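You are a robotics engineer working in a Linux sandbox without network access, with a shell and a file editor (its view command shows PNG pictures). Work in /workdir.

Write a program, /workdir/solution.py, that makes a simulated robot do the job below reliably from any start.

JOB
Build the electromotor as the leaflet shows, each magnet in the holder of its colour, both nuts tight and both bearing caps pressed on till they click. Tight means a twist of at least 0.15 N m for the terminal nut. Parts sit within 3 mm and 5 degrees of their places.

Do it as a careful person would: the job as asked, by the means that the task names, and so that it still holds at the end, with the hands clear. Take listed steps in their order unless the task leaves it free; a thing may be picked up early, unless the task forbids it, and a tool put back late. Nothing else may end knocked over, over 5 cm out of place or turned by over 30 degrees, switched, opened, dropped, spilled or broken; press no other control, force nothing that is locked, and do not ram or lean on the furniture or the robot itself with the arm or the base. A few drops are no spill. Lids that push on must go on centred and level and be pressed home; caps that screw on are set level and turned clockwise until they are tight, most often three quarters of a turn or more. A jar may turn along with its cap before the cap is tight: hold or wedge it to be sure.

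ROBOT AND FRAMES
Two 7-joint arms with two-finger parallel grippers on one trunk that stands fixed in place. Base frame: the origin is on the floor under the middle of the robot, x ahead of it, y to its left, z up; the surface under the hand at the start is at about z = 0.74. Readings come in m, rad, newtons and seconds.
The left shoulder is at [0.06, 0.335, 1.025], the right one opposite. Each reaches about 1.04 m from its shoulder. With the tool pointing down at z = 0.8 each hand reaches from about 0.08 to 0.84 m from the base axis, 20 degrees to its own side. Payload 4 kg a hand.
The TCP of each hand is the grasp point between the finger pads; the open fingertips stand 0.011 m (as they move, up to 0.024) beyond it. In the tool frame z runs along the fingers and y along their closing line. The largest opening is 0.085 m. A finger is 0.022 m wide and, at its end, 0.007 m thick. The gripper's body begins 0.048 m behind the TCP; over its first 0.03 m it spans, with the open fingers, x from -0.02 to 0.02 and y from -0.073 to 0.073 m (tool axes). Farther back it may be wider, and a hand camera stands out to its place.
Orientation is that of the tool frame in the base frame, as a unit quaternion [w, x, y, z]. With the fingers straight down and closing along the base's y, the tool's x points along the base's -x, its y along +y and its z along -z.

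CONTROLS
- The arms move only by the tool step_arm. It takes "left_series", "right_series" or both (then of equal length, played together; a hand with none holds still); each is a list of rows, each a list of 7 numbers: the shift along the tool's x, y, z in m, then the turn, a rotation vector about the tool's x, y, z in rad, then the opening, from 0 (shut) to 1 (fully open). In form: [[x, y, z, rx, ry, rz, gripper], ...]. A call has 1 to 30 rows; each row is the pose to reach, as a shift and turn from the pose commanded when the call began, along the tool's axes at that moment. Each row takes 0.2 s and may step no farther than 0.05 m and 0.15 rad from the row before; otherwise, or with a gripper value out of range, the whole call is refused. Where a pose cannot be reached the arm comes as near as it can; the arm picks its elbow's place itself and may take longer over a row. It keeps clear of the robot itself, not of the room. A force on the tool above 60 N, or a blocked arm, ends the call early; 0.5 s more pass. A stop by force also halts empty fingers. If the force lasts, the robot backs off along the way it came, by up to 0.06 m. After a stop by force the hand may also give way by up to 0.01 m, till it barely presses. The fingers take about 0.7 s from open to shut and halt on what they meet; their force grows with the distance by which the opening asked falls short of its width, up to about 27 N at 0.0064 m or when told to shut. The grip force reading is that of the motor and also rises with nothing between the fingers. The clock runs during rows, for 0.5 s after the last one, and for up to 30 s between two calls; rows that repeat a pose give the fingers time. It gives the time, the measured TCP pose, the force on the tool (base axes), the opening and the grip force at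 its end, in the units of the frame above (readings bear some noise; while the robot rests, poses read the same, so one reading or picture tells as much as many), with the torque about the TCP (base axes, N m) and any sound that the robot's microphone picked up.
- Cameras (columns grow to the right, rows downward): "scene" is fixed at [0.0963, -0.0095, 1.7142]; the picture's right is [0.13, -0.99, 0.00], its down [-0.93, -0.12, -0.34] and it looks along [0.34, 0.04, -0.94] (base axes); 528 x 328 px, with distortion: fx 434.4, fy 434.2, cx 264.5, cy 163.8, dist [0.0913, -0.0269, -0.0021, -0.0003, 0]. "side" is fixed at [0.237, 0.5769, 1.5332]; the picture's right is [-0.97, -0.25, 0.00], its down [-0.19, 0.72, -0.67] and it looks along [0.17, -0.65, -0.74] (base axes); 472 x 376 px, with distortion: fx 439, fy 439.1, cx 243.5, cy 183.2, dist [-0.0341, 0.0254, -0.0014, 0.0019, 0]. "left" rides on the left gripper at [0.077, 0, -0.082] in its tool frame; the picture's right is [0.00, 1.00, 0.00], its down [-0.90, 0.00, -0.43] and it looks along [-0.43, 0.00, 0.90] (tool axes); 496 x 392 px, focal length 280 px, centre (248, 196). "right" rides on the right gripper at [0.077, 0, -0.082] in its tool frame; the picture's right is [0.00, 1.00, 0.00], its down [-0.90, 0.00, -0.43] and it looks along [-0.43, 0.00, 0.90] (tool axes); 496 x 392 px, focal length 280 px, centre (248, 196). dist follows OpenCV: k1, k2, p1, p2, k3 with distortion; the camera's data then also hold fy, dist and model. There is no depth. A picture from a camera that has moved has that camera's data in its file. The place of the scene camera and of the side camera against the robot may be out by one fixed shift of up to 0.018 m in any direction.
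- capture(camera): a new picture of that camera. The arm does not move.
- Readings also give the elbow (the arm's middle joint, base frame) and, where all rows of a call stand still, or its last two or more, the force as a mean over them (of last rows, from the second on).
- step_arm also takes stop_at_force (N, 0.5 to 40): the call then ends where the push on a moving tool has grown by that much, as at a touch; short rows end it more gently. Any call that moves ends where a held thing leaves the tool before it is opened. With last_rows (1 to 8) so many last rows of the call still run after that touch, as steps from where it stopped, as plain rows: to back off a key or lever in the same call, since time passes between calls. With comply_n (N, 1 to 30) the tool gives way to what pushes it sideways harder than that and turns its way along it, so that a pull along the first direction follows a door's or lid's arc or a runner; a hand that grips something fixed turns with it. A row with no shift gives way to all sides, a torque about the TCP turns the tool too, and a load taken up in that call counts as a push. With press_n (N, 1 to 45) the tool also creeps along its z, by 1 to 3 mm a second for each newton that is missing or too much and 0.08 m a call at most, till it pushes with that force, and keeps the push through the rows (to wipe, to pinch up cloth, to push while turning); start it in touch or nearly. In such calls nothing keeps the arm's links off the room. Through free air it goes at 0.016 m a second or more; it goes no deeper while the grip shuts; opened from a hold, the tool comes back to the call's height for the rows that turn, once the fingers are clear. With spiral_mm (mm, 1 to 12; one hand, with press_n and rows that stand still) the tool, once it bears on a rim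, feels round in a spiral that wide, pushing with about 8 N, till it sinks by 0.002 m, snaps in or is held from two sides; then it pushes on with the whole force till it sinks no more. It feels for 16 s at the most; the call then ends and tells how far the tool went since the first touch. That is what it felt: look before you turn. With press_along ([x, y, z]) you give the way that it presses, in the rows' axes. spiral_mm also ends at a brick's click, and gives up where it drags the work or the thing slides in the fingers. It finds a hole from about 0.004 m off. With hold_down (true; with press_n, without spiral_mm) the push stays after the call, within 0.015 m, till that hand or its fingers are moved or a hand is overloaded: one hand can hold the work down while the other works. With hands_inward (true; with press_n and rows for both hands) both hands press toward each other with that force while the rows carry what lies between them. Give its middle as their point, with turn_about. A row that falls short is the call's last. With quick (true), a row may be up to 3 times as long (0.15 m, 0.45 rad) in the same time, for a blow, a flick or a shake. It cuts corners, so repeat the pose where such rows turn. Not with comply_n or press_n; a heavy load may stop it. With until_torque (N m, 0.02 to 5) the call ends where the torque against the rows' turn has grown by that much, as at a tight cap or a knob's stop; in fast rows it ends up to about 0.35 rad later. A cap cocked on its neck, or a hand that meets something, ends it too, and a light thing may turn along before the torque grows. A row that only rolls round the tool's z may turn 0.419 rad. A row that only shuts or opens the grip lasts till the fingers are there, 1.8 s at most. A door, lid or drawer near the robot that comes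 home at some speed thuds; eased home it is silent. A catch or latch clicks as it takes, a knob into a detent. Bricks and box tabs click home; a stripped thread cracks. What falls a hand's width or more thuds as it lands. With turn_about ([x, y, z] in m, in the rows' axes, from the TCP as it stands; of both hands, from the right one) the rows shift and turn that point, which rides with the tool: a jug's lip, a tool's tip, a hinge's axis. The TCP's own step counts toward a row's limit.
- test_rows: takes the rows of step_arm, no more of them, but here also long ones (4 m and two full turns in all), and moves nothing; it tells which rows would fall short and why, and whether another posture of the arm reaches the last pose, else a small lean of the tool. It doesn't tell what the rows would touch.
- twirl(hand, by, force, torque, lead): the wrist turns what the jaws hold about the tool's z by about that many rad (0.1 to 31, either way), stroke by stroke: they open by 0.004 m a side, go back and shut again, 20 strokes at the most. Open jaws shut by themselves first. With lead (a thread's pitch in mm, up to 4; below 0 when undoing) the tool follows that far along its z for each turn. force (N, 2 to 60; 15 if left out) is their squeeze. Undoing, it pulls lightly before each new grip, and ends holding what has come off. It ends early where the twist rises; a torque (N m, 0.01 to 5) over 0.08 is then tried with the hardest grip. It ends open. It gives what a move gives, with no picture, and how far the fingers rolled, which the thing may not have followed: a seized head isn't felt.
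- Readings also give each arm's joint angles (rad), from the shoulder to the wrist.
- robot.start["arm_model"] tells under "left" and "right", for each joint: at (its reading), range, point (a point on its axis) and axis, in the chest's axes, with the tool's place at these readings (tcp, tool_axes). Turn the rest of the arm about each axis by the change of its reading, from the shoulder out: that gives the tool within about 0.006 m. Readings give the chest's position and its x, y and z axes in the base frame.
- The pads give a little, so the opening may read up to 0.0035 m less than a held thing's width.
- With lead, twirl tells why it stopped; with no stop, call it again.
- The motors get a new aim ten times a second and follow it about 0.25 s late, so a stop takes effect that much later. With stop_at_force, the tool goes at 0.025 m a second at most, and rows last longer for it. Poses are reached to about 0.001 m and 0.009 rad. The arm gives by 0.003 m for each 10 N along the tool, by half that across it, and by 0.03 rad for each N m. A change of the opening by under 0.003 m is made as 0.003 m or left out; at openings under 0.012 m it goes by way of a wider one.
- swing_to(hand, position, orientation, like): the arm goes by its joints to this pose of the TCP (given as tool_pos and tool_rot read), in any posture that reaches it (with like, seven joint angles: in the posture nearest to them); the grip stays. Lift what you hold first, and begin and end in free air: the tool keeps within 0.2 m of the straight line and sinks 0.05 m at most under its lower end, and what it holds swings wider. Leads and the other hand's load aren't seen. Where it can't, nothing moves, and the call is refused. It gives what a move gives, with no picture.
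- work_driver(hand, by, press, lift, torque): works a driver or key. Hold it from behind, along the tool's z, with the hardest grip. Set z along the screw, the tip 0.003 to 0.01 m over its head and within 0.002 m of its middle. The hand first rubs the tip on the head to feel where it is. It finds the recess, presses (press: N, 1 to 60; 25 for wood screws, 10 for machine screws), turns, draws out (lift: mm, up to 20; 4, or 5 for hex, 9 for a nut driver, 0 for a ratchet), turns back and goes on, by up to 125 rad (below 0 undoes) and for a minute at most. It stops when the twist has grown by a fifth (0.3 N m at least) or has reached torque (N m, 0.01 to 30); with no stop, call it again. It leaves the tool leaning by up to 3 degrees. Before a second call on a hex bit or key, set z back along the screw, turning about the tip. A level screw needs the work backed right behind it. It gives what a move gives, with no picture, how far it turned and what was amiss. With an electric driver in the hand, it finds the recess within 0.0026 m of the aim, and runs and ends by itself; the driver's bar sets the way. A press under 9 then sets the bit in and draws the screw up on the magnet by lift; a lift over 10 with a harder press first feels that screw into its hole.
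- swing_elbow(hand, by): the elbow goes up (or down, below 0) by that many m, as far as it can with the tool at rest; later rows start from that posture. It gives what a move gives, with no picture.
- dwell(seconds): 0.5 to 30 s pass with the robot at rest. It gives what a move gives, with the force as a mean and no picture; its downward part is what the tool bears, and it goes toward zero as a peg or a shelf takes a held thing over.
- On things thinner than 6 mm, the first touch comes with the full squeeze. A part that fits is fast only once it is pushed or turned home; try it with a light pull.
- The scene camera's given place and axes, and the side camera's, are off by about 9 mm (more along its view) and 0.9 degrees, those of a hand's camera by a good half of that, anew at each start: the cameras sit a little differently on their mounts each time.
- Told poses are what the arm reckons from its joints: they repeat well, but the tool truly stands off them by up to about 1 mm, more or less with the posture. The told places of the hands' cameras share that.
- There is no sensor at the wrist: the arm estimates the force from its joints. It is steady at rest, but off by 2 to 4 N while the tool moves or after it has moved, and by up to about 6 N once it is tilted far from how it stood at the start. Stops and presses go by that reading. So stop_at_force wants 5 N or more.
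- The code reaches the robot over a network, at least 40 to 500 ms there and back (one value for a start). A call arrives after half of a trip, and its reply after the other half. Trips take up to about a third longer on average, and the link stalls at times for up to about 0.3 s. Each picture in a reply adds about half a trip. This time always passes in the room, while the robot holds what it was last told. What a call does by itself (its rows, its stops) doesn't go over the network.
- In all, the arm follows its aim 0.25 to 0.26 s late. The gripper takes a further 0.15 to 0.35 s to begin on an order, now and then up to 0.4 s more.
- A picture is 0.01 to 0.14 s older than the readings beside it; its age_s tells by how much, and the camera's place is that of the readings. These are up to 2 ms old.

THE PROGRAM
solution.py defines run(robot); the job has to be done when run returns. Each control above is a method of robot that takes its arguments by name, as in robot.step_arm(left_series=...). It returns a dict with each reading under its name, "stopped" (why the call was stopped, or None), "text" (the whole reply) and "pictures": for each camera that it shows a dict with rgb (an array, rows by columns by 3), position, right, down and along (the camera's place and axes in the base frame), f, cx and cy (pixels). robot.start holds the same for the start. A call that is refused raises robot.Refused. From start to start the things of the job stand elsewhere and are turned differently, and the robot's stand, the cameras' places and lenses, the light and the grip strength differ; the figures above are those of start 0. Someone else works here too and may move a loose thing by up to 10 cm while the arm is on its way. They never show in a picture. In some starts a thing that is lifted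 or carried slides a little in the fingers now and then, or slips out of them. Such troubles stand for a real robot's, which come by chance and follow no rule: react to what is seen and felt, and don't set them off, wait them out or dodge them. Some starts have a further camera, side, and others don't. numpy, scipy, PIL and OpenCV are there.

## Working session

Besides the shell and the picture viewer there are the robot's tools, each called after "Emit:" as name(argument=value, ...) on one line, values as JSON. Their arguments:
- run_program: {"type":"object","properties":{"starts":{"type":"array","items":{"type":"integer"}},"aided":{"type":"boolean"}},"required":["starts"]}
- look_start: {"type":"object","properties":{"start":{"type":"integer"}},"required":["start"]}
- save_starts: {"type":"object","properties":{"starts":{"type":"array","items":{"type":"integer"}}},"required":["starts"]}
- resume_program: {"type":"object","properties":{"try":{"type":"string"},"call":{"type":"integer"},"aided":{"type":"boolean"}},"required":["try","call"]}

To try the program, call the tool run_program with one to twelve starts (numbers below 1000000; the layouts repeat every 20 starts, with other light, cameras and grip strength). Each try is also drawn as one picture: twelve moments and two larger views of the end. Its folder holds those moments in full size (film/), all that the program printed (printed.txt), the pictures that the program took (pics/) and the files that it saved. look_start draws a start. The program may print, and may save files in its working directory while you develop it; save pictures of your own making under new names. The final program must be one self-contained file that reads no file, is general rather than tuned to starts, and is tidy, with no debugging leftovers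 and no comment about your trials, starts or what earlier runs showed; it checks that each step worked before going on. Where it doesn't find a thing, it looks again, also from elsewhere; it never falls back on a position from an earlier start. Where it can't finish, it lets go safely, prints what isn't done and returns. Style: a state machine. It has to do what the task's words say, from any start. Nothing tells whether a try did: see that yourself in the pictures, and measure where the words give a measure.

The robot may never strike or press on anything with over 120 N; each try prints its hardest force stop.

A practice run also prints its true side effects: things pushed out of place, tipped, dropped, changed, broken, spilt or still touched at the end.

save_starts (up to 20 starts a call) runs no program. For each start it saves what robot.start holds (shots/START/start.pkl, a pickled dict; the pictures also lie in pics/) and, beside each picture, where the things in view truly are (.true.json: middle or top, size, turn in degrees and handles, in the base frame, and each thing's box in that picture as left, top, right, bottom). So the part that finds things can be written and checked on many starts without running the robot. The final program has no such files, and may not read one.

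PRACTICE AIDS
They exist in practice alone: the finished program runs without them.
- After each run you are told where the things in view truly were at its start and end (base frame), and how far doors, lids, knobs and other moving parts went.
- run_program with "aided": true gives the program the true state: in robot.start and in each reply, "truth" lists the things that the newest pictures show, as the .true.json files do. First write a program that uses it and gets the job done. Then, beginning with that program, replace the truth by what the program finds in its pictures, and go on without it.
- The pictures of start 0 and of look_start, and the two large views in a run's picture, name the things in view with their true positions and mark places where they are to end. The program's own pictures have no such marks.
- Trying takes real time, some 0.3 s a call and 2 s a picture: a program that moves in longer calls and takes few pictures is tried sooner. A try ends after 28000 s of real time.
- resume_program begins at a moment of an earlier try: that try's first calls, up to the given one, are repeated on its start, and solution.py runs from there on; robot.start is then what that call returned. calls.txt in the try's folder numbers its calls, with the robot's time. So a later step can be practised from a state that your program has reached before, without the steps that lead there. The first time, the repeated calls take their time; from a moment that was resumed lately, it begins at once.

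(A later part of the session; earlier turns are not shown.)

```bash
cd /workdir && sed -n 1,420p solution.py
```

```text
"""Builds the electromotor of the leaflet, part by part.

The hand cameras find the base and the parts by fitting the kit's shapes to the edges in their
pictures. For each step of the leaflet, the state machine in Job runs through

    choose -> approach -> grasp -> align -> insert -> (screw -> tighten | click) -> release

A part that is missing, moved or has fallen over leads through search, examine, plan and set_down
instead, and any trouble leads to recover. Poses are in m and rad; sizes and gaps are in mm.
"""
import contextlib
import functools
import itertools
import math

import cv2
import numpy as np
from scipy.ndimage import binary_fill_holes, map_coordinates
from scipy.spatial.transform import Rotation

MM = 0.001
DEG = math.pi / 180


# ---------------------------------------------------------------- poses (4 x 4 matrices)

def pose(x=0.0, y=0.0, z=0.0, rx=0.0, ry=0.0, rz=0.0):
    """Pose from a shift and a rotation vector."""
    T = np.eye(4)
    T[:3, :3] = cv2.Rodrigues(np.array([rx, ry, rz], float))[0]
    T[:3, 3] = x, y, z
    return T


def at(x=0.0, y=0.0, z=0.0, yaw=0.0):
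    """Upright pose from millimetres and degrees."""
    return pose(x * MM, y * MM, z * MM, rz=yaw * DEG)


def inv(T):
    U = np.eye(4)
    U[:3, :3] = T[:3, :3].T
    U[:3, 3] = -T[:3, :3].T @ T[:3, 3]
    return U


def carry(T, points):
    return np.asarray(points) @ T[:3, :3].T + T[:3, 3]


def unpack(T):
    """Shift and rotation vector of a pose."""
    return np.r_[T[:3, 3], Rotation.from_matrix(T[:3, :3]).as_rotvec()]


def apart(a, b):
    """The distance between two points, in mm."""
    return np.linalg.norm(a - b) / MM


def first(entry):
    return entry[0]


def yaw_of(T):
    return math.atan2(T[1, 0], T[0, 0])


def tilt_of(T):
    return math.acos(np.clip(T[2, 2], -1, 1))


def righting(direction, pivot):
    """The least turn about a point that makes a direction point up."""
    axis = np.cross(direction, [0, 0, 1])
    turn = axis * math.acos(np.clip(direction[2], -1, 1)) / max(np.linalg.norm(axis), 1e-9)
    return pose(*pivot, *turn) @ pose(*-pivot)


def straight(T):
    return righting(T[:3, 2], T[:3, 3]) @ T


def wrap(angle, period=2 * math.pi):
    return (angle + period / 2) % period - period / 2


# ---------------------------------------------------------------- shapes (given in mm)

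def rect(length, width, z, x=0.0, y=0.0, cut=0.0):
    """Level rectangle, anticlockwise, its corners cut off by `cut`."""
    a, b = length / 2, width / 2
    ring = [(a, b), (-a, b), (-a, -b), (a, -b)]
    if cut:
        ring = [(a, b - cut), (a - cut, b), (cut - a, b), (-a, b - cut),
                (-a, cut - b), (cut - a, -b), (a - cut, -b), (a, cut - b)]
    return np.array([(x + u, y + v, z) for u, v in ring])


def circle(diameter, z, x=0.0, y=0.0, corners=20):
    t = np.arange(corners) * 2 * math.pi / corners
    return np.c_[x + diameter / 2 * np.cos(t), y + diameter / 2 * np.sin(t), np.full(corners, z)]


def box(length, width, z0, z1, x=0.0, y=0.0, bevel=0.0):
    """A convex body is a stack of rings with the same number of corners."""
    if not bevel:
        return np.array([rect(length, width, z0, x, y), rect(length, width, z1, x, y)])
    small = length - 2 * bevel, width - 2 * bevel
    return np.array([rect(*small, z0, x, y, 0.05), rect(length, width, z0 + bevel, x, y, bevel),
                     rect(length, width, z1 - bevel, x, y, bevel), rect(*small, z1, x, y, 0.05)])


def rod(diameter, z0, z1, x=0.0, y=0.0, corners=20):
    return np.array([circle(diameter, z0, x, y, corners), circle(diameter, z1, x, y, corners)])


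def along_y(body):
    """Lays an upright body down: its z becomes y."""
    return body[..., [1, 2, 0]]


def along_edges(edges, spacing):
    """Evenly spaced points on edges, and the number of the edge that each lies on."""
    span = edges[:, 1] - edges[:, 0]
    length = np.linalg.norm(span, axis=1)
    count = np.where(length < 0.5 * MM, 0, np.clip(np.round(length / (spacing * MM)), 1, 24)).astype(int)
    edge = np.repeat(np.arange(len(count)), count)
    share = np.concatenate([[]] + [(np.arange(n) + 0.5) / n for n in count if n])
    return edges[edge, 0] + share[:, None] * span[edge], edge


class Shape:
    """Convex bodies and flat marks on them, with points along all their edges.

    `screens` are bodies that take up room and hide what is behind them, but whose edges are not
    looked for in pictures. `tints` names the shape's colours.
    """

    def __init__(self, bodies=(), marks=(), screens=(), tints="", spacing=1.5):
        self.hulls, self.corners, self.tints = [], [], set(tints.split())
        edges = [edge for body in bodies for edge in self._add(np.asarray(body) * MM)]
        solid = np.array(edges + [edge for body in screens for edge in self._add(np.asarray(body) * MM)])
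        self.cloud = np.concatenate([along_edges(solid, 4)[0], *self.corners])
        self.middle = (self.cloud.min(0) + self.cloud.max(0)) / 2
        self.radius = np.linalg.norm(self.cloud - self.middle, axis=1).max()
        for ring in marks:
            normal = np.cross(ring[1] - ring[0], ring[2] - ring[1])
            normal = normal / np.linalg.norm(normal)
            edges += [(a * MM, b * MM, normal, 1.01 * normal) for a, b in zip(ring, np.roll(ring, -1, 0))]
        self.edges = np.array(edges, float).reshape(-1, 4, 3)
        points, edge = along_edges(self.edges, spacing)
        real = ~(self._runs_on(points, *self.edges[edge, 2:].swapaxes(0, 1))
                 | self._runs_on(points, *self.edges[edge, :1:-1].swapaxes(0, 1)))
        self.points, self.edge = points[real], edge[real]
        span = self.edges[self.edge, 1] - self.edges[self.edge, 0]
        self.tangents = span / np.linalg.norm(span, axis=1, keepdims=True)
        self.faces = self.edges[self.edge, 2:]
        agree = (self.faces[:, 0] * self.faces[:, 1]).sum(1)
        self.crease = (agree < 0.4) | (agree > 1.005)

    def _add(self, rings):
        middle = rings.reshape(-1, 3).mean(0)
        following = np.roll(rings, -1, 1)
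        sides = np.cross(following[1:] - rings[:-1], rings[1:] - following[:-1])
        ends = np.cross(rings[[0, -1]], following[[0, -1]]).sum(1)[:, None].repeat(rings.shape[1], 1)
        normals = np.concatenate([ends[:1], sides, ends[1:]])
        anchors = np.concatenate([rings[:1], rings])
        normals /= np.linalg.norm(normals, axis=2, keepdims=True)
        normals *= np.sign(((anchors - middle) * normals).sum(2, keepdims=True))
        planes = np.concatenate([normals, (normals * anchors).sum(2, keepdims=True)], 2).reshape(-1, 4)
        radius = np.linalg.norm(rings - middle, axis=2).max()
        self.hulls.append((np.unique(planes.round(7), axis=0), middle, radius))
        self.corners.append(rings.reshape(-1, 3))
        layers, corners = rings.shape[:2]
        edges = [(rings[i, j], following[i, j], normals[i, j], normals[i + 1, j])
                 for i in range(layers) for j in range(corners)]
        return edges + [(rings[i, j], rings[i + 1, j], normals[i + 1, j], normals[i + 1, j - 1])
                        for i in range(layers - 1) for j in range(corners)]

    def _runs_on(self, points, buried, face):
        """Whether a face goes on flush beyond its edge, as the face of another body."""
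        under, over = (self.contains(points + (0.3 * buried + side * face) * MM) for side in (-0.1, 0.1))
        return under & ~over

    def contains(self, points):
        return np.any([(points @ planes[:, :3].T < planes[:, 3]).all(1) for planes, _, _ in self.hulls], 0)

    def meets(self, eye, points, margin):
        """What share of the way from the eye to each point is free of the bodies, grown by `margin`."""
        rays = points - eye
        unit = rays / np.linalg.norm(rays, axis=1, keepdims=True)
        free = np.ones(len(points))
        for planes, middle, radius in self.hulls:
            near = np.flatnonzero(np.linalg.norm(np.cross(unit, middle - eye), axis=1) < radius + 2 * abs(margin))
            rate = rays[near] @ planes[:, :3].T
            rate[np.abs(rate) < 1e-12] = 1e-12
            t = (planes[:, 3] + margin - planes[:, :3] @ eye) / rate
            enter, leave = np.where(rate < 0, t, 0).max(1, initial=0), np.where(rate > 0, t, 1).min(1, initial=1)
            free[near] = np.minimum(free[near], np.where(enter < leave, enter, 1))
        return free

    def hides(self, eye, points, margin):
        return self.meets(eye, points, margin) < 1

    def outline(self, eye):
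        """Indices of the points that lie on an edge that shows from the eye."""
        front = ((eye - self.points)[:, None] * self.faces).sum(2) > 0
        index = np.flatnonzero((front[:, 0] != front[:, 1]) | (front.all(1) & self.crease))
        return index[~self.hides(eye, self.points[index], -0.02 * MM)]

    def distance(self, points, limit):
        """About how far the nearest point lies outside the bodies, up to `limit`."""
        for planes, middle, radius in self.hulls:
            near = points[np.linalg.norm(points - middle, axis=1) < radius + limit]
            limit = min(limit, (near @ planes[:, :3].T - planes[:, 3]).max(1).min(initial=limit))
        return limit


def heights(things):
    """The heights of all corners of shapes at their places."""
    return np.concatenate([carry(place, corners)[:, 2] for shape, place in things for corners in shape.corners])


def clearance(shape, place, others, limit=8.0):
    """The gap in mm, up to `limit`, between a shape at a place and other shapes at theirs."""
    gap = limit * MM
    for other, other_place in others:
        between = inv(other_place) @ place
        if np.linalg.norm(carry(between, shape.middle) - other.middle) < shape.radius + other.radius + gap:
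            gap = other.distance(carry(between, shape.cloud), gap)
            gap = shape.distance(carry(inv(between), other.cloud), gap)
    return gap / MM


# ---------------------------------------------------------------- fitting shapes to pictures

class Picture:
    """A pinhole picture that can be searched for edges."""

    def __init__(self, data):
        self.rgb = np.ascontiguousarray(data["rgb"])
        self.f, self.centre = data["f"], np.array([data["cx"], data["cy"]]) - 0.5
        self.smooth = cv2.GaussianBlur(self.rgb.astype(np.float32), (0, 0), 0.6)
        self.size = np.array(self.rgb.shape[1::-1])
        self.told = np.eye(4)
        axes = np.c_[data["right"], data["down"], data["along"]]
        self.told[:3, :3] = Rotation.from_matrix(axes).as_matrix()
        self.told[:3, 3] = data["position"]

    def project(self, points):
        """Pixels of points that are given in the camera's frame."""
        return self.centre + self.f * points[..., :2] / np.maximum(points[..., 2:], 1e-3)

    def inside(self, pixels, border=3):
        return ((pixels >= border) & (pixels < self.size - border)).all(-1)

    def colours(self, pixels):
        where = np.moveaxis(pixels[..., ::-1], -1, 0)
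        return np.stack([map_coordinates(self.smooth[..., c], where, order=1, mode="nearest")
                         for c in range(3)], -1)

    def slopes(self):
        """The change of each colour at each pixel, to the right and downward."""
        return np.stack(np.gradient(self.smooth, axis=(1, 0)), -1)

    def contrast(self, pixels, normals, reach):
        """Offsets along the normals, and the colour change per pixel at each of them."""
        offsets = np.arange(-math.ceil(2 * reach) - 2, math.ceil(2 * reach) + 3) / 2
        line = pixels[:, None] + offsets[None, :, None] * normals[:, None]
        beside = (normals[:, ::-1] * [1, -1])[:, None]
        profile = sum(self.colours(line + side * beside) for side in (-1, 0, 1)) / 3
        return offsets[1:-1], np.linalg.norm(profile[:, 2:] - profile[:, :-2], axis=2)

    def edges_near(self, pixels, normals, reach):
        """Offset along each normal to the likeliest edge, and that edge's strength (0 for none)."""
        offsets, change = self.contrast(pixels, normals, reach)
        before, here, after = change[:, :-2], change[:, 1:-1], change[:, 2:]
        peaks = np.where((here >= before) & (here > after) & (here > 5), here, 0)
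        best = np.argmax(np.sqrt(peaks) * np.exp(-(offsets[1:-1] / reach) ** 2), 1)
        pick = np.arange(len(best)), best
        bend = np.minimum(before[pick] - 2 * here[pick] + after[pick], -1e-6)
        fine = np.clip(0.25 * (before[pick] - after[pick]) / bend, -0.25, 0.25)
        return offsets[1:-1][best] + fine, peaks[pick]


class Sight:
    """The edges of one shape as they should show in one picture.

    `seen` is the shape's pose in the camera's frame; `others` lists shapes that may be in the
    way, with their poses in that frame.
    """

    def __init__(self, picture, shape, seen, others=()):
        self.picture = picture
        index = shape.outline(inv(seen)[:3, 3])
        points = carry(seen, shape.points[index])
        keep = picture.inside(picture.project(points)) & (points[:, 2] > 0.02)
        for other, other_seen in others:
            back = inv(other_seen)
            keep &= ~other.hides(back[:3, 3], carry(back, points), 0.5 * MM)
        self.index, points = index[keep], points[keep]
        self.points = shape.points[self.index]
        self.pixels = picture.project(points)
        ahead = picture.project(points + 0.1 * MM * shape.tangents[self.index] @ seen[:3, :3].T) - self.pixels
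        self.normals = ahead[:, ::-1] * [1, -1] / np.maximum(np.linalg.norm(ahead, axis=1, keepdims=True), 1e-9)
        self.offsets = self.weights = np.zeros(len(points))

    def match(self, reach):
        """Pairs each point with an edge of the picture."""
        self.offsets, strength = self.picture.edges_near(self.pixels, self.normals, reach)
        self.weights = np.minimum(strength / 25, 1)
        return self

    def slide(self, reach):
        """Pairs the points with the picture by the one shift that puts most of them on edges."""
        steps = np.arange(-reach, reach + 0.5)
        shifts = np.stack(np.meshgrid(steps, steps), -1).reshape(-1, 2)
        offsets, change = self.picture.contrast(self.pixels, self.normals, 1.5 * reach)
        column = np.rint(2 * (shifts @ self.normals.T - offsets[0])).astype(int)
        worth = np.sqrt(np.minimum(change, 60))[np.arange(len(self.pixels)), column].sum(1)
        self.offsets = self.normals @ shifts[np.argmax(worth)]
        self.weights = np.ones(len(self.pixels))
        return self

    def misfit(self, seen):
        moved = self.picture.project(carry(seen, self.points)) - self.pixels
        return (moved * self.normals).sum(1) - self.offsets

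    def support(self):
        """Share of the points that lie on an edge of the picture."""
        if len(self.pixels) < 12:
            return 0.0
        self.match(2)
        return float(np.mean((self.weights > 0.25) & (np.abs(self.offsets) < 1)))


def fit(scene, spread, reaches=(4, 3, 2, 1.5), slide=0):
    """Finds the numbers that lay a scene's edges on those of its pictures.

    `scene(numbers)` lists the arguments of a Sight for each shape and picture. The numbers start
    at zero, and `spread` tells how far each is expected to stray from there.
    """
    spread = np.asarray(spread, float)
    free = np.flatnonzero(spread)
    numbers = np.zeros(len(spread))
    for reach in ([0] if slide else []) + list(reaches):
        sights = [Sight(*term) for term in scene(numbers)]
        sights = [s.match(reach) if reach else s.slide(slide) for s in sights]
        weights = np.concatenate([s.weights for s in sights])

        def misfit(values):
            return np.concatenate([s.misfit(term[2]) for s, term in zip(sights, scene(values))])

        error = misfit(numbers)
        slope = np.stack([(misfit(numbers + 1e-5 * np.eye(len(spread))[k]) - error) / 1e-5 * spread[k]
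                          for k in free], 1)
        step = np.zeros(len(free))
        for _ in range(5):
            trust = weights / (1 + ((error + slope @ step) / (reach / 3 or 5)) ** 2)
            step = -np.linalg.solve(slope.T @ (slope * trust[:, None]) + np.eye(len(free)),
                                    slope.T @ (error * trust) + numbers[free] / spread[free])
        numbers[free] += step * spread[free]
    return numbers


# ---------------------------------------------------------------- the kit (mm; z from a thing's foot)

PLATE_SIZE, PLATE_TOP = (129.0, 168.9), 16.0
BOARD_SIZE, BOARD_MIDDLE, BOARD_THICKNESS = (290.0, 600.0), (5.0, -10.0), 25.0
LEAFLET_X, WALL_Y = 160.0, -700.0
SOCKETS_Y = (55.0, -58.0)
STUD_X, PIN_X, BRUSH_Y = 44.0, 22.0, -38.0
HOLDER_X, HOLDER_Y = 26.0, 10.0


def base_shape():
    bodies, marks = [box(*PLATE_SIZE, 1, PLATE_TOP)], []
    screens = [box(67, 35, PLATE_TOP, 18.3, 0, HOLDER_Y)]
    for side in (1, -1):
        for y in SOCKETS_Y:
            bodies.append(box(8.8, 12.1, PLATE_TOP, 17.4, side * 19.6, y))
            marks.append(circle(5.1, 18.7, side * 20, y, 12))
        bodies += [box(15.8, 35.6, 30.1, 42.2, side * HOLDER_X, HOLDER_Y),
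                   rod(6, PLATE_TOP, 38, side * STUD_X, BRUSH_Y, 12),
                   rod(3.4, PLATE_TOP, 24, side * PIN_X, BRUSH_Y, 12)]
        screens.append(box(15, 35, PLATE_TOP, 30.1, side * HOLDER_X, HOLDER_Y))
    return Shape(bodies + [box(30.4, 18.4, PLATE_TOP, 30, 0, y) for y in SOCKETS_Y], marks, screens, spacing=2.0)


def fittings():
    """What is fixed on the base and the board, sorted by colour."""
    def holder(side):
        return box(15.8, 35.6, 30, 42.2, side * HOLDER_X, HOLDER_Y)

    sockets = [box(length, width, PLATE_TOP, top, 0, y)
               for y in SOCKETS_Y for length, width, top in ((30.4, 18.4, 30), (48, 12, 19))]
    pins, studs = ([rod(width, PLATE_TOP, top, side * x, BRUSH_Y, 8) for side in (1, -1)]
                   for width, top, x in ((3.4, 24, PIN_X), (6, 38, STUD_X)))
    return [Shape(screens=sockets + pins, tints="black white"),
            Shape(screens=studs, tints="gold"),
            Shape(screens=[box(67, 35, PLATE_TOP, 30, 0, HOLDER_Y)], tints="black white iron"),
            Shape(screens=[holder(-1)], tints="red black"),
            Shape(screens=[holder(1)], tints="blue black white iron"),
            Shape(screens=[box(18, 115, -5, 0, -128.2, 220.5)], tints="black white wood gold")]


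def post_shape():
    def prong(side):
        levels = [(35.9, 2.2, 0), (43.7, 2.2, 0), (47.2, 4.2, 0), (48, 4.7, 0.8)]
        return np.array([rect(12 - cut - inner, 12 - 2 * cut, z, side * (12 - cut + inner) / 2)
                         for z, inner, cut in levels])
    trunk = np.array([rect(21.4, 9.4, 0), rect(24, 12, 1.6), rect(24, 12, 36)])
    return Shape([trunk, prong(1), prong(-1)], tints="white ivory")


def brush_shape():
    holes = (7.5, -13.6), (5.5, 8.5)
    marks = [rect(13.6, 8.4, 12.3, -2.05), rect(9.3, 8.4, 12.3, 17.05),
             *(circle(width, 12, x, 0, 14) for width, x in holes),
```

```bash
cd /workdir && sed -n 420,900p solution.py
```

```text
             *(circle(width, 12, x, 0, 14) for width, x in holes),
             *(circle(width, 0, x, 0, 14)[::-1] for width, x in holes)]
    block, blade, tip = box(44.1, 15.8, 0, 12, -0.45), box(1, 8, 12, 45, 22.3), box(4, 8, 45, 50, 21)
    return Shape([block, blade], marks, [tip], "black gold")


def armature_shape():
    bodies = [rod(37.8, -5, 25, corners=24), rod(3.6, -71.6, 65.2, corners=12), rod(13.8, -46.6, -30.5),
              rod(17.8, 65.2, 71.8), rod(8.3, -50.4, -48.2, corners=12), rod(8.3, 45.3, 47.5, corners=12)]
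    return Shape([along_y(body) for body in bodies], (), [along_y(rod(30, -12, 32))], "white black gold red wood")


def nut_shape():
    marks = circle(6.5, 14.1, corners=14), circle(6.5, 0, corners=14)[::-1]
    return Shape([rod(23.35, 4.4, 14.1, corners=32), rod(14, 0, 4.5)], marks, tints="red")


def cap_shape():
    bodies = box(29.2, 17, 0, 12, bevel=0.6), rod(4.4, 12, 14, corners=12)
    return Shape(bodies, [rect(24.6, 12.6, 0)[::-1]], tints="gold")


def magnet_shape(colour):
    return Shape([box(10, 30, 0, 40, bevel=0.8)], [rect(8.2, 28.2, 40), rect(8.2, 28.2, 0)[::-1]], tints=colour)


def resting(shape, turned):
    """The pose of a turned shape on a level top, its middle over the origin."""
    return pose(*-carry(turned, shape.middle)[:2], -heights([(shape, turned)]).min()) @ turned


class Kind:
    """A sort of part.

    `rests` lists how it is likely to lie, upright first, and `sides` how it can be put down. `twin`
    is the least turn in degrees that leaves the upright part as it was. `holds` lists grips from
    above: the fingertips' place on the part and the width between them. `lead` is the height over
    its seat at which it first meets something, and `push` the force in newtons that seats it.
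    `stand` is what it is laid out on.
    """

    def __init__(self, name, shape, rests, twin, holds, lead, push, stand=None):
        self.name, self.shape = name, shape
        self.rests = [resting(shape, pose(rx=rx * DEG, ry=ry * DEG)) for rx, ry in [(0, 0), *rests]]
        lying = [pose(rx=math.pi / 2) @ at(yaw=yaw) for yaw in range(0, 360, min(twin, 90))]
        self.sides = [resting(shape, T) for T in (at(), pose(rx=math.pi), *lying)]
        self.twin, self.holds, self.lead, self.push, self.stand = twin, holds, lead, push, stand

    def off(self, seat, place):
        """How far a part is from a seat: sideways and upward in mm, and its turn in degrees."""
        off = inv(seat) @ place
        yaw = 0 if self is NUT else abs(wrap(yaw_of(off), self.twin * DEG))
        return math.hypot(*off[:2, 3]) / MM, off[2, 3] / MM, max(tilt_of(off), yaw) / DEG


BASE, FITTINGS = base_shape(), fittings()
PLATE = Shape(screens=[box(*PLATE_SIZE, 0, PLATE_TOP),
                       *(box(22, 22, 0, 10, x, y) for x in (-61, 61) for y in (-81, 81))])
BOARD = Shape(screens=[box(*BOARD_SIZE, -BOARD_THICKNESS, 0, *BOARD_MIDDLE)])
PLATE_FACE = Shape(screens=[box(*PLATE_SIZE, PLATE_TOP - 0.1, PLATE_TOP)])
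BOARD_FACE = Shape(screens=[box(*BOARD_SIZE, -0.1, 0, *BOARD_MIDDLE)])
TABLE = Shape(screens=[box(800, 1400, -60, -BOARD_THICKNESS)])
LEAFLET = Shape(screens=[[rect(200, 1000, -BOARD_THICKNESS, LEAFLET_X + 100), rect(10, 1000, 245, LEAFLET_X + 100)]])

POST = Kind("bearing post", post_shape(), [(90, 0), (0, 90)], 180,
            [(at(0, 0, 22), 12), (at(0, 0, 22, 90), 24)], 14, 12)
BRUSH = Kind("brush holder", brush_shape(), [(90, 0), (-90, 0), (0, 90), (0, 221)], 360,
             [(at(-6, 0, 3), 16)], 22, 10)
NUT = Kind("terminal nut", nut_shape(), [(90, 0), (180, 0)], 30, [(at(0, 0, 7), 23.4)], 10, 5,
           Shape(screens=[rod(4, 0, 10)]))
ARMATURE = Kind("armature", armature_shape(), [], 360, [(at(0, 10, -6, 90), 38)], 18, 12,
                Shape(screens=[box(20, 8, -22, 4, 0, y) for y in (-58, 55)], tints="wood gold white"))
CAP = Kind("bearing cap", cap_shape(), [(90, 0), (0, 90), (180, 0)], 180,
           [(at(0, 0, 3, 90), 29), (at(0, 0, 6), 17)], 5, 10)
RED_MAGNET, BLUE_MAGNET = (
    Kind(colour + " magnet", magnet_shape(colour), [(90, 0), (0, 90)], 180,
         [(at(x, 0, 23), 30) for x in (-6, 6)], 12, 10, Shape(screens=[box(17, 37, 0, 6)], tints="wood gold white"))
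    for colour in ("red", "blue"))
ARMATURE.rests = [at(z=22)]
LETTER = np.array([(5, y, z) for y in range(-4, 5) for z in range(22, 32)]) * MM
KINDS = POST, BRUSH, NUT, ARMATURE, CAP, RED_MAGNET, BLUE_MAGNET

# The leaflet's steps in their order: a part and its seat on the base.
STEPS = [*((POST, at(0, y, PLATE_TOP)) for y in SOCKETS_Y[::-1]),
         (BRUSH, at(-30.45, BRUSH_Y, PLATE_TOP)), (BRUSH, at(30.45, BRUSH_Y, PLATE_TOP, 180)),
         *((NUT, at(x, BRUSH_Y, 28)) for x in (-STUD_X, STUD_X)),
         (ARMATURE, at(0, 0, 54)),
         *((CAP, at(0, y, 60)) for y in SOCKETS_Y[::-1]),
         (RED_MAGNET, at(-HOLDER_X, HOLDER_Y, 30)), (BLUE_MAGNET, at(HOLDER_X, HOLDER_Y, 30))]


# ---------------------------------------------------------------- the hands
# A hand's frame lies at its TCP, with z up along the wrist, y along the closing line and x away
# from the camera.

FLIP = np.diag([-1.0, 1, -1, 1])
CAMERA = pose(-0.077, 0, 0.082, ry=-25.5 * DEG) @ at(yaw=90) @ pose(rx=math.pi)
FULL_OPENING = 85.0
WRIST_RANGE = 175 * DEG
SHOULDER = np.array([0.06, 0.335])
ELBOW_ROOM = 100.0


def tip_depth(opening):
    """How far the fingertips stand below the TCP (mm); they swing forward as they shut."""
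    return 11.2 - 43.4 + math.sqrt(57.15 ** 2 - (37.16 - (FULL_OPENING - opening) / 2) ** 2)


@functools.lru_cache(maxsize=64)
def finger_shapes(opening):
    """The two fingers; their links count as screens."""
    tip, inner = -tip_depth(opening), opening / 2
    profile = [(11, 37.8), (11, 4.5), (9.7, 1.3), (6.5, 0), (-6.5, 0), (-9.7, 1.3), (-11, 4.5), (-11, 37.8)]

    def finger(side):
        pad = np.array([[(x, side * y, tip + z) for x, z in profile] for y in (inner, inner + 6.65)])
        back = np.array([rect(15, thick, tip + z, 0, side * (inner + 6.7 + thick / 2))
                         for z, thick in ((3, 2), (10, 6.3), (38, 6.3))])
        links = np.array([rect(28, 29, tip + 37, 0, side * (inner + 15.5)),
                          rect(40, 56 + 0.3 * inner, 80, 0, side * (34 + 0.15 * inner))])
        return Shape([pad], screens=[back, links])

    return finger(1), finger(-1)


WRIST = Shape(screens=[box(40, 80, 44, 96), rod(84, 96, 350, corners=10), box(26, 40, 79, 126, 44),
                       box(44, 36, 79, 126, -81), box(50, 90, 122, 185, -58)])


def hand_at(T, opening):
    """The two fingers and the wrist, each with its place."""
    return [(shape, T) for shape in (*finger_shapes(round(float(opening), 1)), WRIST)]


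def room_for(T, opening, others, limit):
    """The gap in mm, up to `limit`, between the hand and other things; the wrist is given a wider berth."""
    return min(clearance(*piece, others, limit + berth) - berth
               for piece, berth in zip(hand_at(T, opening), (0, 0, 4)))


class Trouble(Exception):
    """A step did not work out."""


class Hand:
    """One arm with its gripper and camera."""

    def __init__(self, robot, side, sounds):
        self.robot, self.side, self.sounds = robot, side, sounds
        self.sign = 1 if side == "left" else -1
        self.model = {name: np.array(entry) for name, entry in robot.start["arm_model"][side].items()}
        self.mount = CAMERA
        self.offsets = []
        self.wall = -math.inf
        self.read(robot.start)
        self.asked = min(self.opening, FULL_OPENING)

    def read(self, reply):
        w, x, y, z = reply[self.side + "_tool_rot"]
        tool = np.eye(4)
        tool[:3, :3] = Rotation.from_quat([x, y, z, w]).as_matrix()
        tool[:3, 3] = reply[self.side + "_tool_pos"]
        self.pose = self.reading = tool @ FLIP
        self.opening = reply[self.side + "_opening"] / MM
        self.joints = np.array(reply[self.side + "_joint angles"])
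        return self.listen(reply)

    def listen(self, reply):
        self.sounds += [line for line in reply["text"].splitlines() if line.startswith("heard")]
        return reply

    def look(self):
        """A new picture, with the camera's and the hand's poses at that moment.

        The camera's told pose is steadier than the hand's reading, but stands off it: by one
        shift that is fixed in the room and by another that rides on the hand.
        """
        picture = Picture(self.listen(self.robot.capture(camera=self.side))["pictures"][self.side])
        steady = picture.told @ inv(CAMERA)
        self.offsets.append(np.c_[np.eye(3), steady[:3, :3], self.reading[:3, 3] - steady[:3, 3]])
        rows = np.concatenate([np.eye(6, 7) / 20, *self.offsets])
        shifts = np.linalg.lstsq(rows[:, :6], rows[:, 6], rcond=None)[0]
        self.pose = picture.hand = pose(*shifts[:3]) @ steady @ pose(*shifts[3:])
        picture.camera = picture.hand @ self.mount
        picture.fingers = hand_at(picture.hand, self.opening)[:2]
        return picture

    def bearing(self, T):
        return math.atan2(T[1, 3] - self.sign * SHOULDER[1], T[0, 3] - SHOULDER[0])

    def twist(self, T):
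        """About where the last joint stands in a pose."""
        return self.sign * wrap(math.pi + self.bearing(T) - yaw_of(straight(T)))

    def strain(self, T):
        """How far toward the end of its range that is, from 0 to 1."""
        return abs(self.twist(T)) / WRIST_RANGE

    def rows(self, poses, openings):
        rows = [[*map(float, unpack(FLIP @ T @ FLIP)), opening / FULL_OPENING] for T, opening in zip(poses, openings)]
        return {self.side + "_series": rows}

    def play(self, poses, openings=None, **options):
        """One call of step_arm through poses that are given relative to the hand."""
        openings = openings or [self.asked] * len(poses)
        self.asked = openings[-1]
        return self.read(self.robot.step_arm(**self.rows(poses, openings), **options))

    def move(self, *goals, pace=30.0, **options):
        """One call, straight from goal to goal at `pace` mm a row."""
        rows, start = [], np.eye(4)
        for goal in goals:
            step = unpack(inv(self.pose @ start) @ goal)
            count = max(np.linalg.norm(step[:3]) / (pace * MM), np.linalg.norm(step[3:]) / 0.14)
            count = min(max(math.ceil(count), 1), 29 // len(goals))
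            rows += [start @ pose(*step * k / count) for k in range(1, count + 1)]
            start = rows[-1]
        return self.play(rows + rows[-1:], **options)

    def shift(self, x=0.0, y=0.0, z=0.0, **options):
        return self.move(at(x, y, z) @ self.pose, **options)

    def turn_to(self, goal):
        """The turn about the vertical that leads to the goal, the way round that the wrist allows."""
        turn = wrap(yaw_of(straight(goal)) - yaw_of(straight(self.pose)))
        twist = self.joints[6] + wrap(self.twist(self.pose) - self.joints[6])
        twist += self.sign * (self.bearing(goal) - self.bearing(self.pose) - turn)
        return turn - math.copysign(2 * math.pi, turn) if abs(twist) > math.pi and abs(turn) > 45 * DEG else turn

    def track(self, goals):
        """The joints and the elbow on the way through the goals; the arm turns its joints as little as it can."""
        joints = self.joints
        for start, goal in zip([self.pose, *goals], goals):
            step = np.r_[goal[:3, 3] - start[:3, 3], unpack(goal @ inv(start))[3:]] / 12
            for _ in range(12):
                T, axes, points = np.eye(4), [], []
                for axis, point, turn in zip(self.model["axis"], self.model["point"], joints - self.model["at"]):
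                    axes.append(T[:3, :3] @ axis)
                    points.append(carry(T, point))
                    T = T @ pose(*point, *axis * turn) @ pose(*-point)
                rates = np.c_[np.cross(axes, carry(T, self.model["tcp"]) - points), axes].T
                joints = joints + np.linalg.pinv(rates, 0.01) @ step
                yield joints, points[3]

    def clears_wall(self, *goals):
        now, *later = (elbow[1] for _, elbow in self.track(goals))
        return min(later) > min(self.wall + ELBOW_ROOM * MM, now - 10 * MM)

    def at_ease(self, *goals):
        """Whether the arm stays off the wall, and from folding shut or straightening its wrist, where it swerves."""
        folded = self.model["range"][3, 1] - 6 * DEG
        return self.clears_wall(*goals) and all(joints[3] < folded and joints[5] * np.sign(self.joints[5]) > 8 * DEG
                                                for joints, _ in self.track(goals))

    def cramped(self):
        """Whether the shoulder is turned over or a joint is far round, so that the arm may run short of reach."""
        return self.joints[1] < 0 or np.abs(self.joints[[0, 2, 4]]).max() > 100 * DEG

    def loosen(self):
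        """Takes its pose anew, if it can, with the elbow up and the joints near mid range; needs free air."""
        reply = self.read(self.robot.swing_elbow(hand=self.side, by=0.3))
        like = [-self.sign * self.bearing(self.pose), 0.3, 0, self.joints[3], 0, 1.3, self.twist(self.pose)]
        with contextlib.suppress(self.robot.Refused):
            self.read(self.robot.swing_to(hand=self.side, position=reply[self.side + "_tool_pos"],
                                          orientation=reply[self.side + "_tool_rot"], like=list(map(float, like))))

    def reaches(self, goal):
        """Whether the upright hand can turn and go over the goal, lean as it does, and come down to it."""
        over = pose(z=self.pose[2, 3] - goal[2, 3]) @ goal
        midway = pose(rz=self.turn_to(straight(over)) / 2) @ self.pose
        midway[:3, 3] = (self.pose[:3, 3] + over[:3, 3]) / 2
        way = midway, straight(over), over, goal
        rows = self.rows([inv(self.pose) @ T for T in way], [self.asked] * 4)
        return self.at_ease(*way) and "fall short" not in self.robot.test_rows(**rows)["text"]

    def travel(self, goal, pace=30.0):
        """Through free air to the goal."""
        for _ in range(6):
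            turn = self.turn_to(goal)
            way = goal[:3, 3] - self.pose[:3, 3]
            share = min(1.0, 140 * DEG / max(abs(turn), 1e-6), 25 * pace * MM / max(np.linalg.norm(way), 1e-6))
            stage = goal
            if share < 1:
                stage = pose(rz=share * turn) @ self.pose
                stage[:3, 3] = self.pose[:3, 3] + share * way
            if not self.clears_wall(stage):
                self.read(self.robot.swing_elbow(hand=self.side, by=0.3))
            if not self.clears_wall(stage):
                raise Trouble("the " + self.side + " elbow would come too near the wall")
            reply = self.move(stage, pace=pace)
            if reply["stopped"]:
                raise Trouble("the " + self.side + " arm was stopped: " + str(reply["stopped"]))
            if self.near(goal, 4, 2):
                return
            if "out of reach" in reply["text"] and not self.near(stage, 4, 2):
                break
        raise Trouble("the " + self.side + " arm can't reach its goal")

    def feel_to(self, *goals):
        """Slowly to goals among things; a touch on the way is trouble."""
        if self.move(*goals, stop_at_force=9)["stopped"] or not self.near(goals[-1], 4, 2.5):
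            raise Trouble("the " + self.side + " hand met something on its way")

    def near(self, goal, millimetres, degrees):
        off = unpack(inv(self.pose) @ goal)
        return np.linalg.norm(off[:3]) < millimetres * MM and np.linalg.norm(off[3:]) < degrees * DEG

    def grip(self, opening):
        self.asked = opening
        return self.play([np.eye(4)] * 2)

    def holds_something(self):
        return self.opening > self.asked + 2.5

    def press(self, force, rows=8, **options):
        return self.play([np.eye(4)] * rows, press_n=force, **options)


def mount_from_fingers(picture):
    """The camera's pose on the hand, from where the fingers show."""
    def attempt(guess):
        def scene(v):
            return [(picture, finger, inv(guess @ pose(*v))) for finger, _ in picture.fingers]

        v = fit(scene, [0.02] * 3 + [0.005] * 3, (6, 4, 3, 2, 1.5), slide=24)
        return guess @ pose(*v), min(Sight(*term).support() for term in scene(v))

    guesses = [CAMERA @ at(x, y, z) for x in (-9, 0, 9) for y in (-12, -4, 4, 12) for z in range(-28, 29, 8)]
    return max(map(attempt, guesses), key=lambda found: found[1])[0]


# ---------------------------------------------------------------- finding things

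BOARD_GREEN = np.array([92.0, 150.0, 82.0])


@functools.lru_cache(maxsize=4)
def tints_of(picture):
    """Masks of the picture's colours, balanced on the green of the board."""
    r, g, b = np.moveaxis(picture.smooth + 8, 2, 0)
    board = picture.smooth[(g > 1.2 * r) & (g > 1.2 * b)]
    gains = BOARD_GREEN / np.median(board, 0) if len(board) > 2000 else 1.0
    r, g, b = np.moveaxis(picture.smooth * gains + 8, 2, 0)
    u, v = np.log(r / g), np.log(g / b)
    tints = {"green": (v - u > 0.52) & (u < -0.17) & (v > 0.15) & (v < 0.85) & (g > 45),
             "blue": (u + v < -0.25) & (v < 0.05),
             "red": (u > 0.48) & (v < 0.5 * u)}
    rest = ~(tints["green"] | tints["blue"] | tints["red"])
    tints["gold"] = rest & (v > 0.42) & (u + v > 0.5)
    tints["black"] = rest & ~tints["gold"] & (np.where(u + v < 0.25, 135, 75) > g)
    tints["white"] = rest & (u + v < 0.22) & (g > 95)
    tints["wood"] = rest & ~(tints["gold"] | tints["black"] | tints["white"])
    tints["woodlike"] = rest & (u + v > 0.25) & (u + v < 1.15) & (r > 50)
    tints["dark"] = rest & (g < 75)
    tints["copper"] = rest & (u > 0.62)
    tints["ivory"] = tints["white"] & (u + v + g / 1000 > 0.21)
    return tints


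def grown(mask, pixels=1):
    return cv2.dilate(mask.astype(np.uint8), np.ones((2 * pixels + 1,) * 2, np.uint8)) > 0


def tinted(picture, shape):
    """Mask of a shape's colours, with their blurred rim."""
    tints = tints_of(picture)
    return grown(np.any([tints[tint] for tint in shape.tints], 0)) & ~tints["green"]


def traces(picture, shape, base, known):
    """Masks of what has a shape's colours and is none of the known things, and of where it might hide.

    Of the armature's many colours, only red and copper tell it from the base and the table. A post
    is a little warmer and brighter than the iron yoke.
    """
    known, tints = [*known, *((fitting, base) for fitting in FITTINGS)], tints_of(picture)

    def like(*names):
        alike = [thing for thing in known if thing[0].tints & set(names)]
        return grown(silhouette(picture, [*alike, *picture.fingers]), 2)

    plate, plate_face, board_face = (silhouette(picture, [(flat, base)]) for flat in (PLATE, PLATE_FACE, BOARD_FACE))
    wooden, covered = grown(plate | ~board_face, 2), silhouette(picture, known)
    shady = grown(plate & ~plate_face | ~board_face, 3) | grown(covered, 8) & ~wooden
    coloured = tinted(picture, shape)
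    core = np.any([tints[tint] for tint in shape.tints], 0) & ~(wooden & tints["woodlike"] | shady & tints["dark"])
    sure = grown(core & (wooden | ~grown(covered, 2))) & coloured & ~like(*shape.tints)
    if shape is ARMATURE.shape:
        sure = sure & ~wooden | tints["red"] & ~like("red") | tints["copper"] & ~like("gold")
    if shape is POST.shape:
        sure |= grown(~grown(~tints["ivory"])) & like("iron") & ~like("ivory")
    return sure, ~sure & (coloured | covered | silhouette(picture, picture.fingers))


def blobs(mask, least=25):
    """The connected patches of a mask with their holes filled, each as an array of pixels."""
    mask = cv2.morphologyEx(mask.astype(np.uint8), cv2.MORPH_CLOSE, np.ones((3, 3), np.uint8))
    count, labels, stats, _ = cv2.connectedComponentsWithStats(mask)
    return [np.argwhere(binary_fill_holes(labels[y:y + h, x:x + w] == k))[:, ::-1] + (x, y)
            for k, (x, y, w, h, area) in enumerate(stats) if k and area >= least]


def mask_of(picture, pixels):
    mask = np.zeros(picture.size[::-1], bool)
    mask[pixels[:, 1], pixels[:, 0]] = True
    return mask


def on_level(picture, pixels, z):
    """Where the rays through these pixels meet the height z."""
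    flat = (np.asarray(pixels) - picture.centre) / picture.f
    rays = np.concatenate([flat, np.ones_like(flat[..., :1])], -1) @ picture.camera[:3, :3].T
    return picture.camera[:3, 3] + rays * (z - picture.camera[2, 3]) / np.minimum(rays[..., 2:], -1e-3)


def silhouette(picture, things, corner=(0, 0), size=None):
    """Mask of where shapes at their places show, in the whole picture or in a window of it."""
    mask = np.zeros((picture.size if size is None else size)[::-1], np.uint8)
    for shape, place in things:
        seen = inv(picture.camera) @ place
        for corners in shape.corners:
            points = carry(seen, corners)
            if points[:, 2].max() > 0.01:
                pixels = np.clip(picture.project(points) - corner, -2000, 2000)
                cv2.fillConvexPoly(mask, cv2.convexHull(np.rint(16 * pixels).astype(np.int32)), 1, shift=4)
    return mask > 0


def sight_of(picture, shape, place, others=()):
    """Arguments of a Sight for a shape at a place in the base frame."""
    back = inv(picture.camera)
    return picture, shape, back @ place, [(s, back @ T) for s, T in [*picture.fingers, *others]]


def refine(pictures, shape, place, spread, others=(), reaches=(4, 3, 2, 1.5), slide=0, axes=None):
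    """A shape's place fitted to pictures, and the share of its edges that they confirm.

    `spread` is how far the place may be off: x, y, z in mm, then three turns in degrees. They
    count from the shape's middle, along the axes of the pose `axes` (of the base frame if None).
    """
    pivot = np.eye(4) if axes is None else axes.copy()
    pivot[:3, 3] = carry(place, shape.middle)
    rest = inv(pivot) @ place

    def scene(v):
        return [sight_of(picture, shape, pivot @ pose(*v) @ rest, others) for picture in pictures]

    v = fit(scene, np.multiply(spread, [MM] * 3 + [DEG] * 3), reaches, slide)
    sights = [Sight(*term) for term in scene(v)]
    support = np.average([s.support() for s in sights], weights=[len(s.points) + 1 for s in sights])
    return pivot @ pose(*v) @ rest, support


class Imprint:
    """The edges that a picture shows on a held part, pinned onto its shape so that they can be found again."""

    def __init__(self, picture, shape, place, others):
        slopes = picture.slopes()
        slopes = np.take_along_axis(slopes, np.linalg.norm(slopes, axis=3).argmax(2)[..., None, None], 2)[:, :, 0]
        ridges = cv2.Canny(*np.moveaxis(10 * slopes, 2, 0).astype(np.int16), 45, 60, L2gradient=True)
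        rows, columns = np.nonzero((ridges > 0) & grown(silhouette(picture, [(shape, place)])))
        normals = slopes[rows, columns] / np.linalg.norm(slopes[rows, columns], axis=1, keepdims=True)
        pixels = np.c_[columns, rows].astype(float)
        pixels += normals * picture.edges_near(pixels, normals, 1)[0][:, None]
        camera = inv(place) @ picture.camera
        eye, far = camera[:3, 3], carry(camera, np.c_[(pixels - picture.centre) / picture.f, np.ones(len(pixels))])
        reach = shape.meets(eye, far, 0)
        reach = np.where(reach < 1, reach, shape.meets(eye, far, 0.6 * MM))
        points, keep = eye + reach[:, None] * (far - eye), reach < 1
        for other, other_place in others:
            between = inv(other_place) @ place
            keep &= ~other.hides(carry(between, eye), carry(between, points), 1.5 * MM)
        self.points, self.middle = points[keep], shape.middle
        self.tangents = np.c_[-normals[:, 1], normals[:, 0], np.zeros(len(normals))][keep] @ camera[:3, :3].T
        self.heading = np.rint(np.arctan2(normals[keep, 1], normals[keep, 0]) / math.pi * 8).astype(int) % 8

    def outline(self, eye):
        return np.arange(len(self.points))

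    def find(self, picture, held, others):
        """The part's pose in the hand's frame, and its support; it may have slid and swung between the pads."""
```

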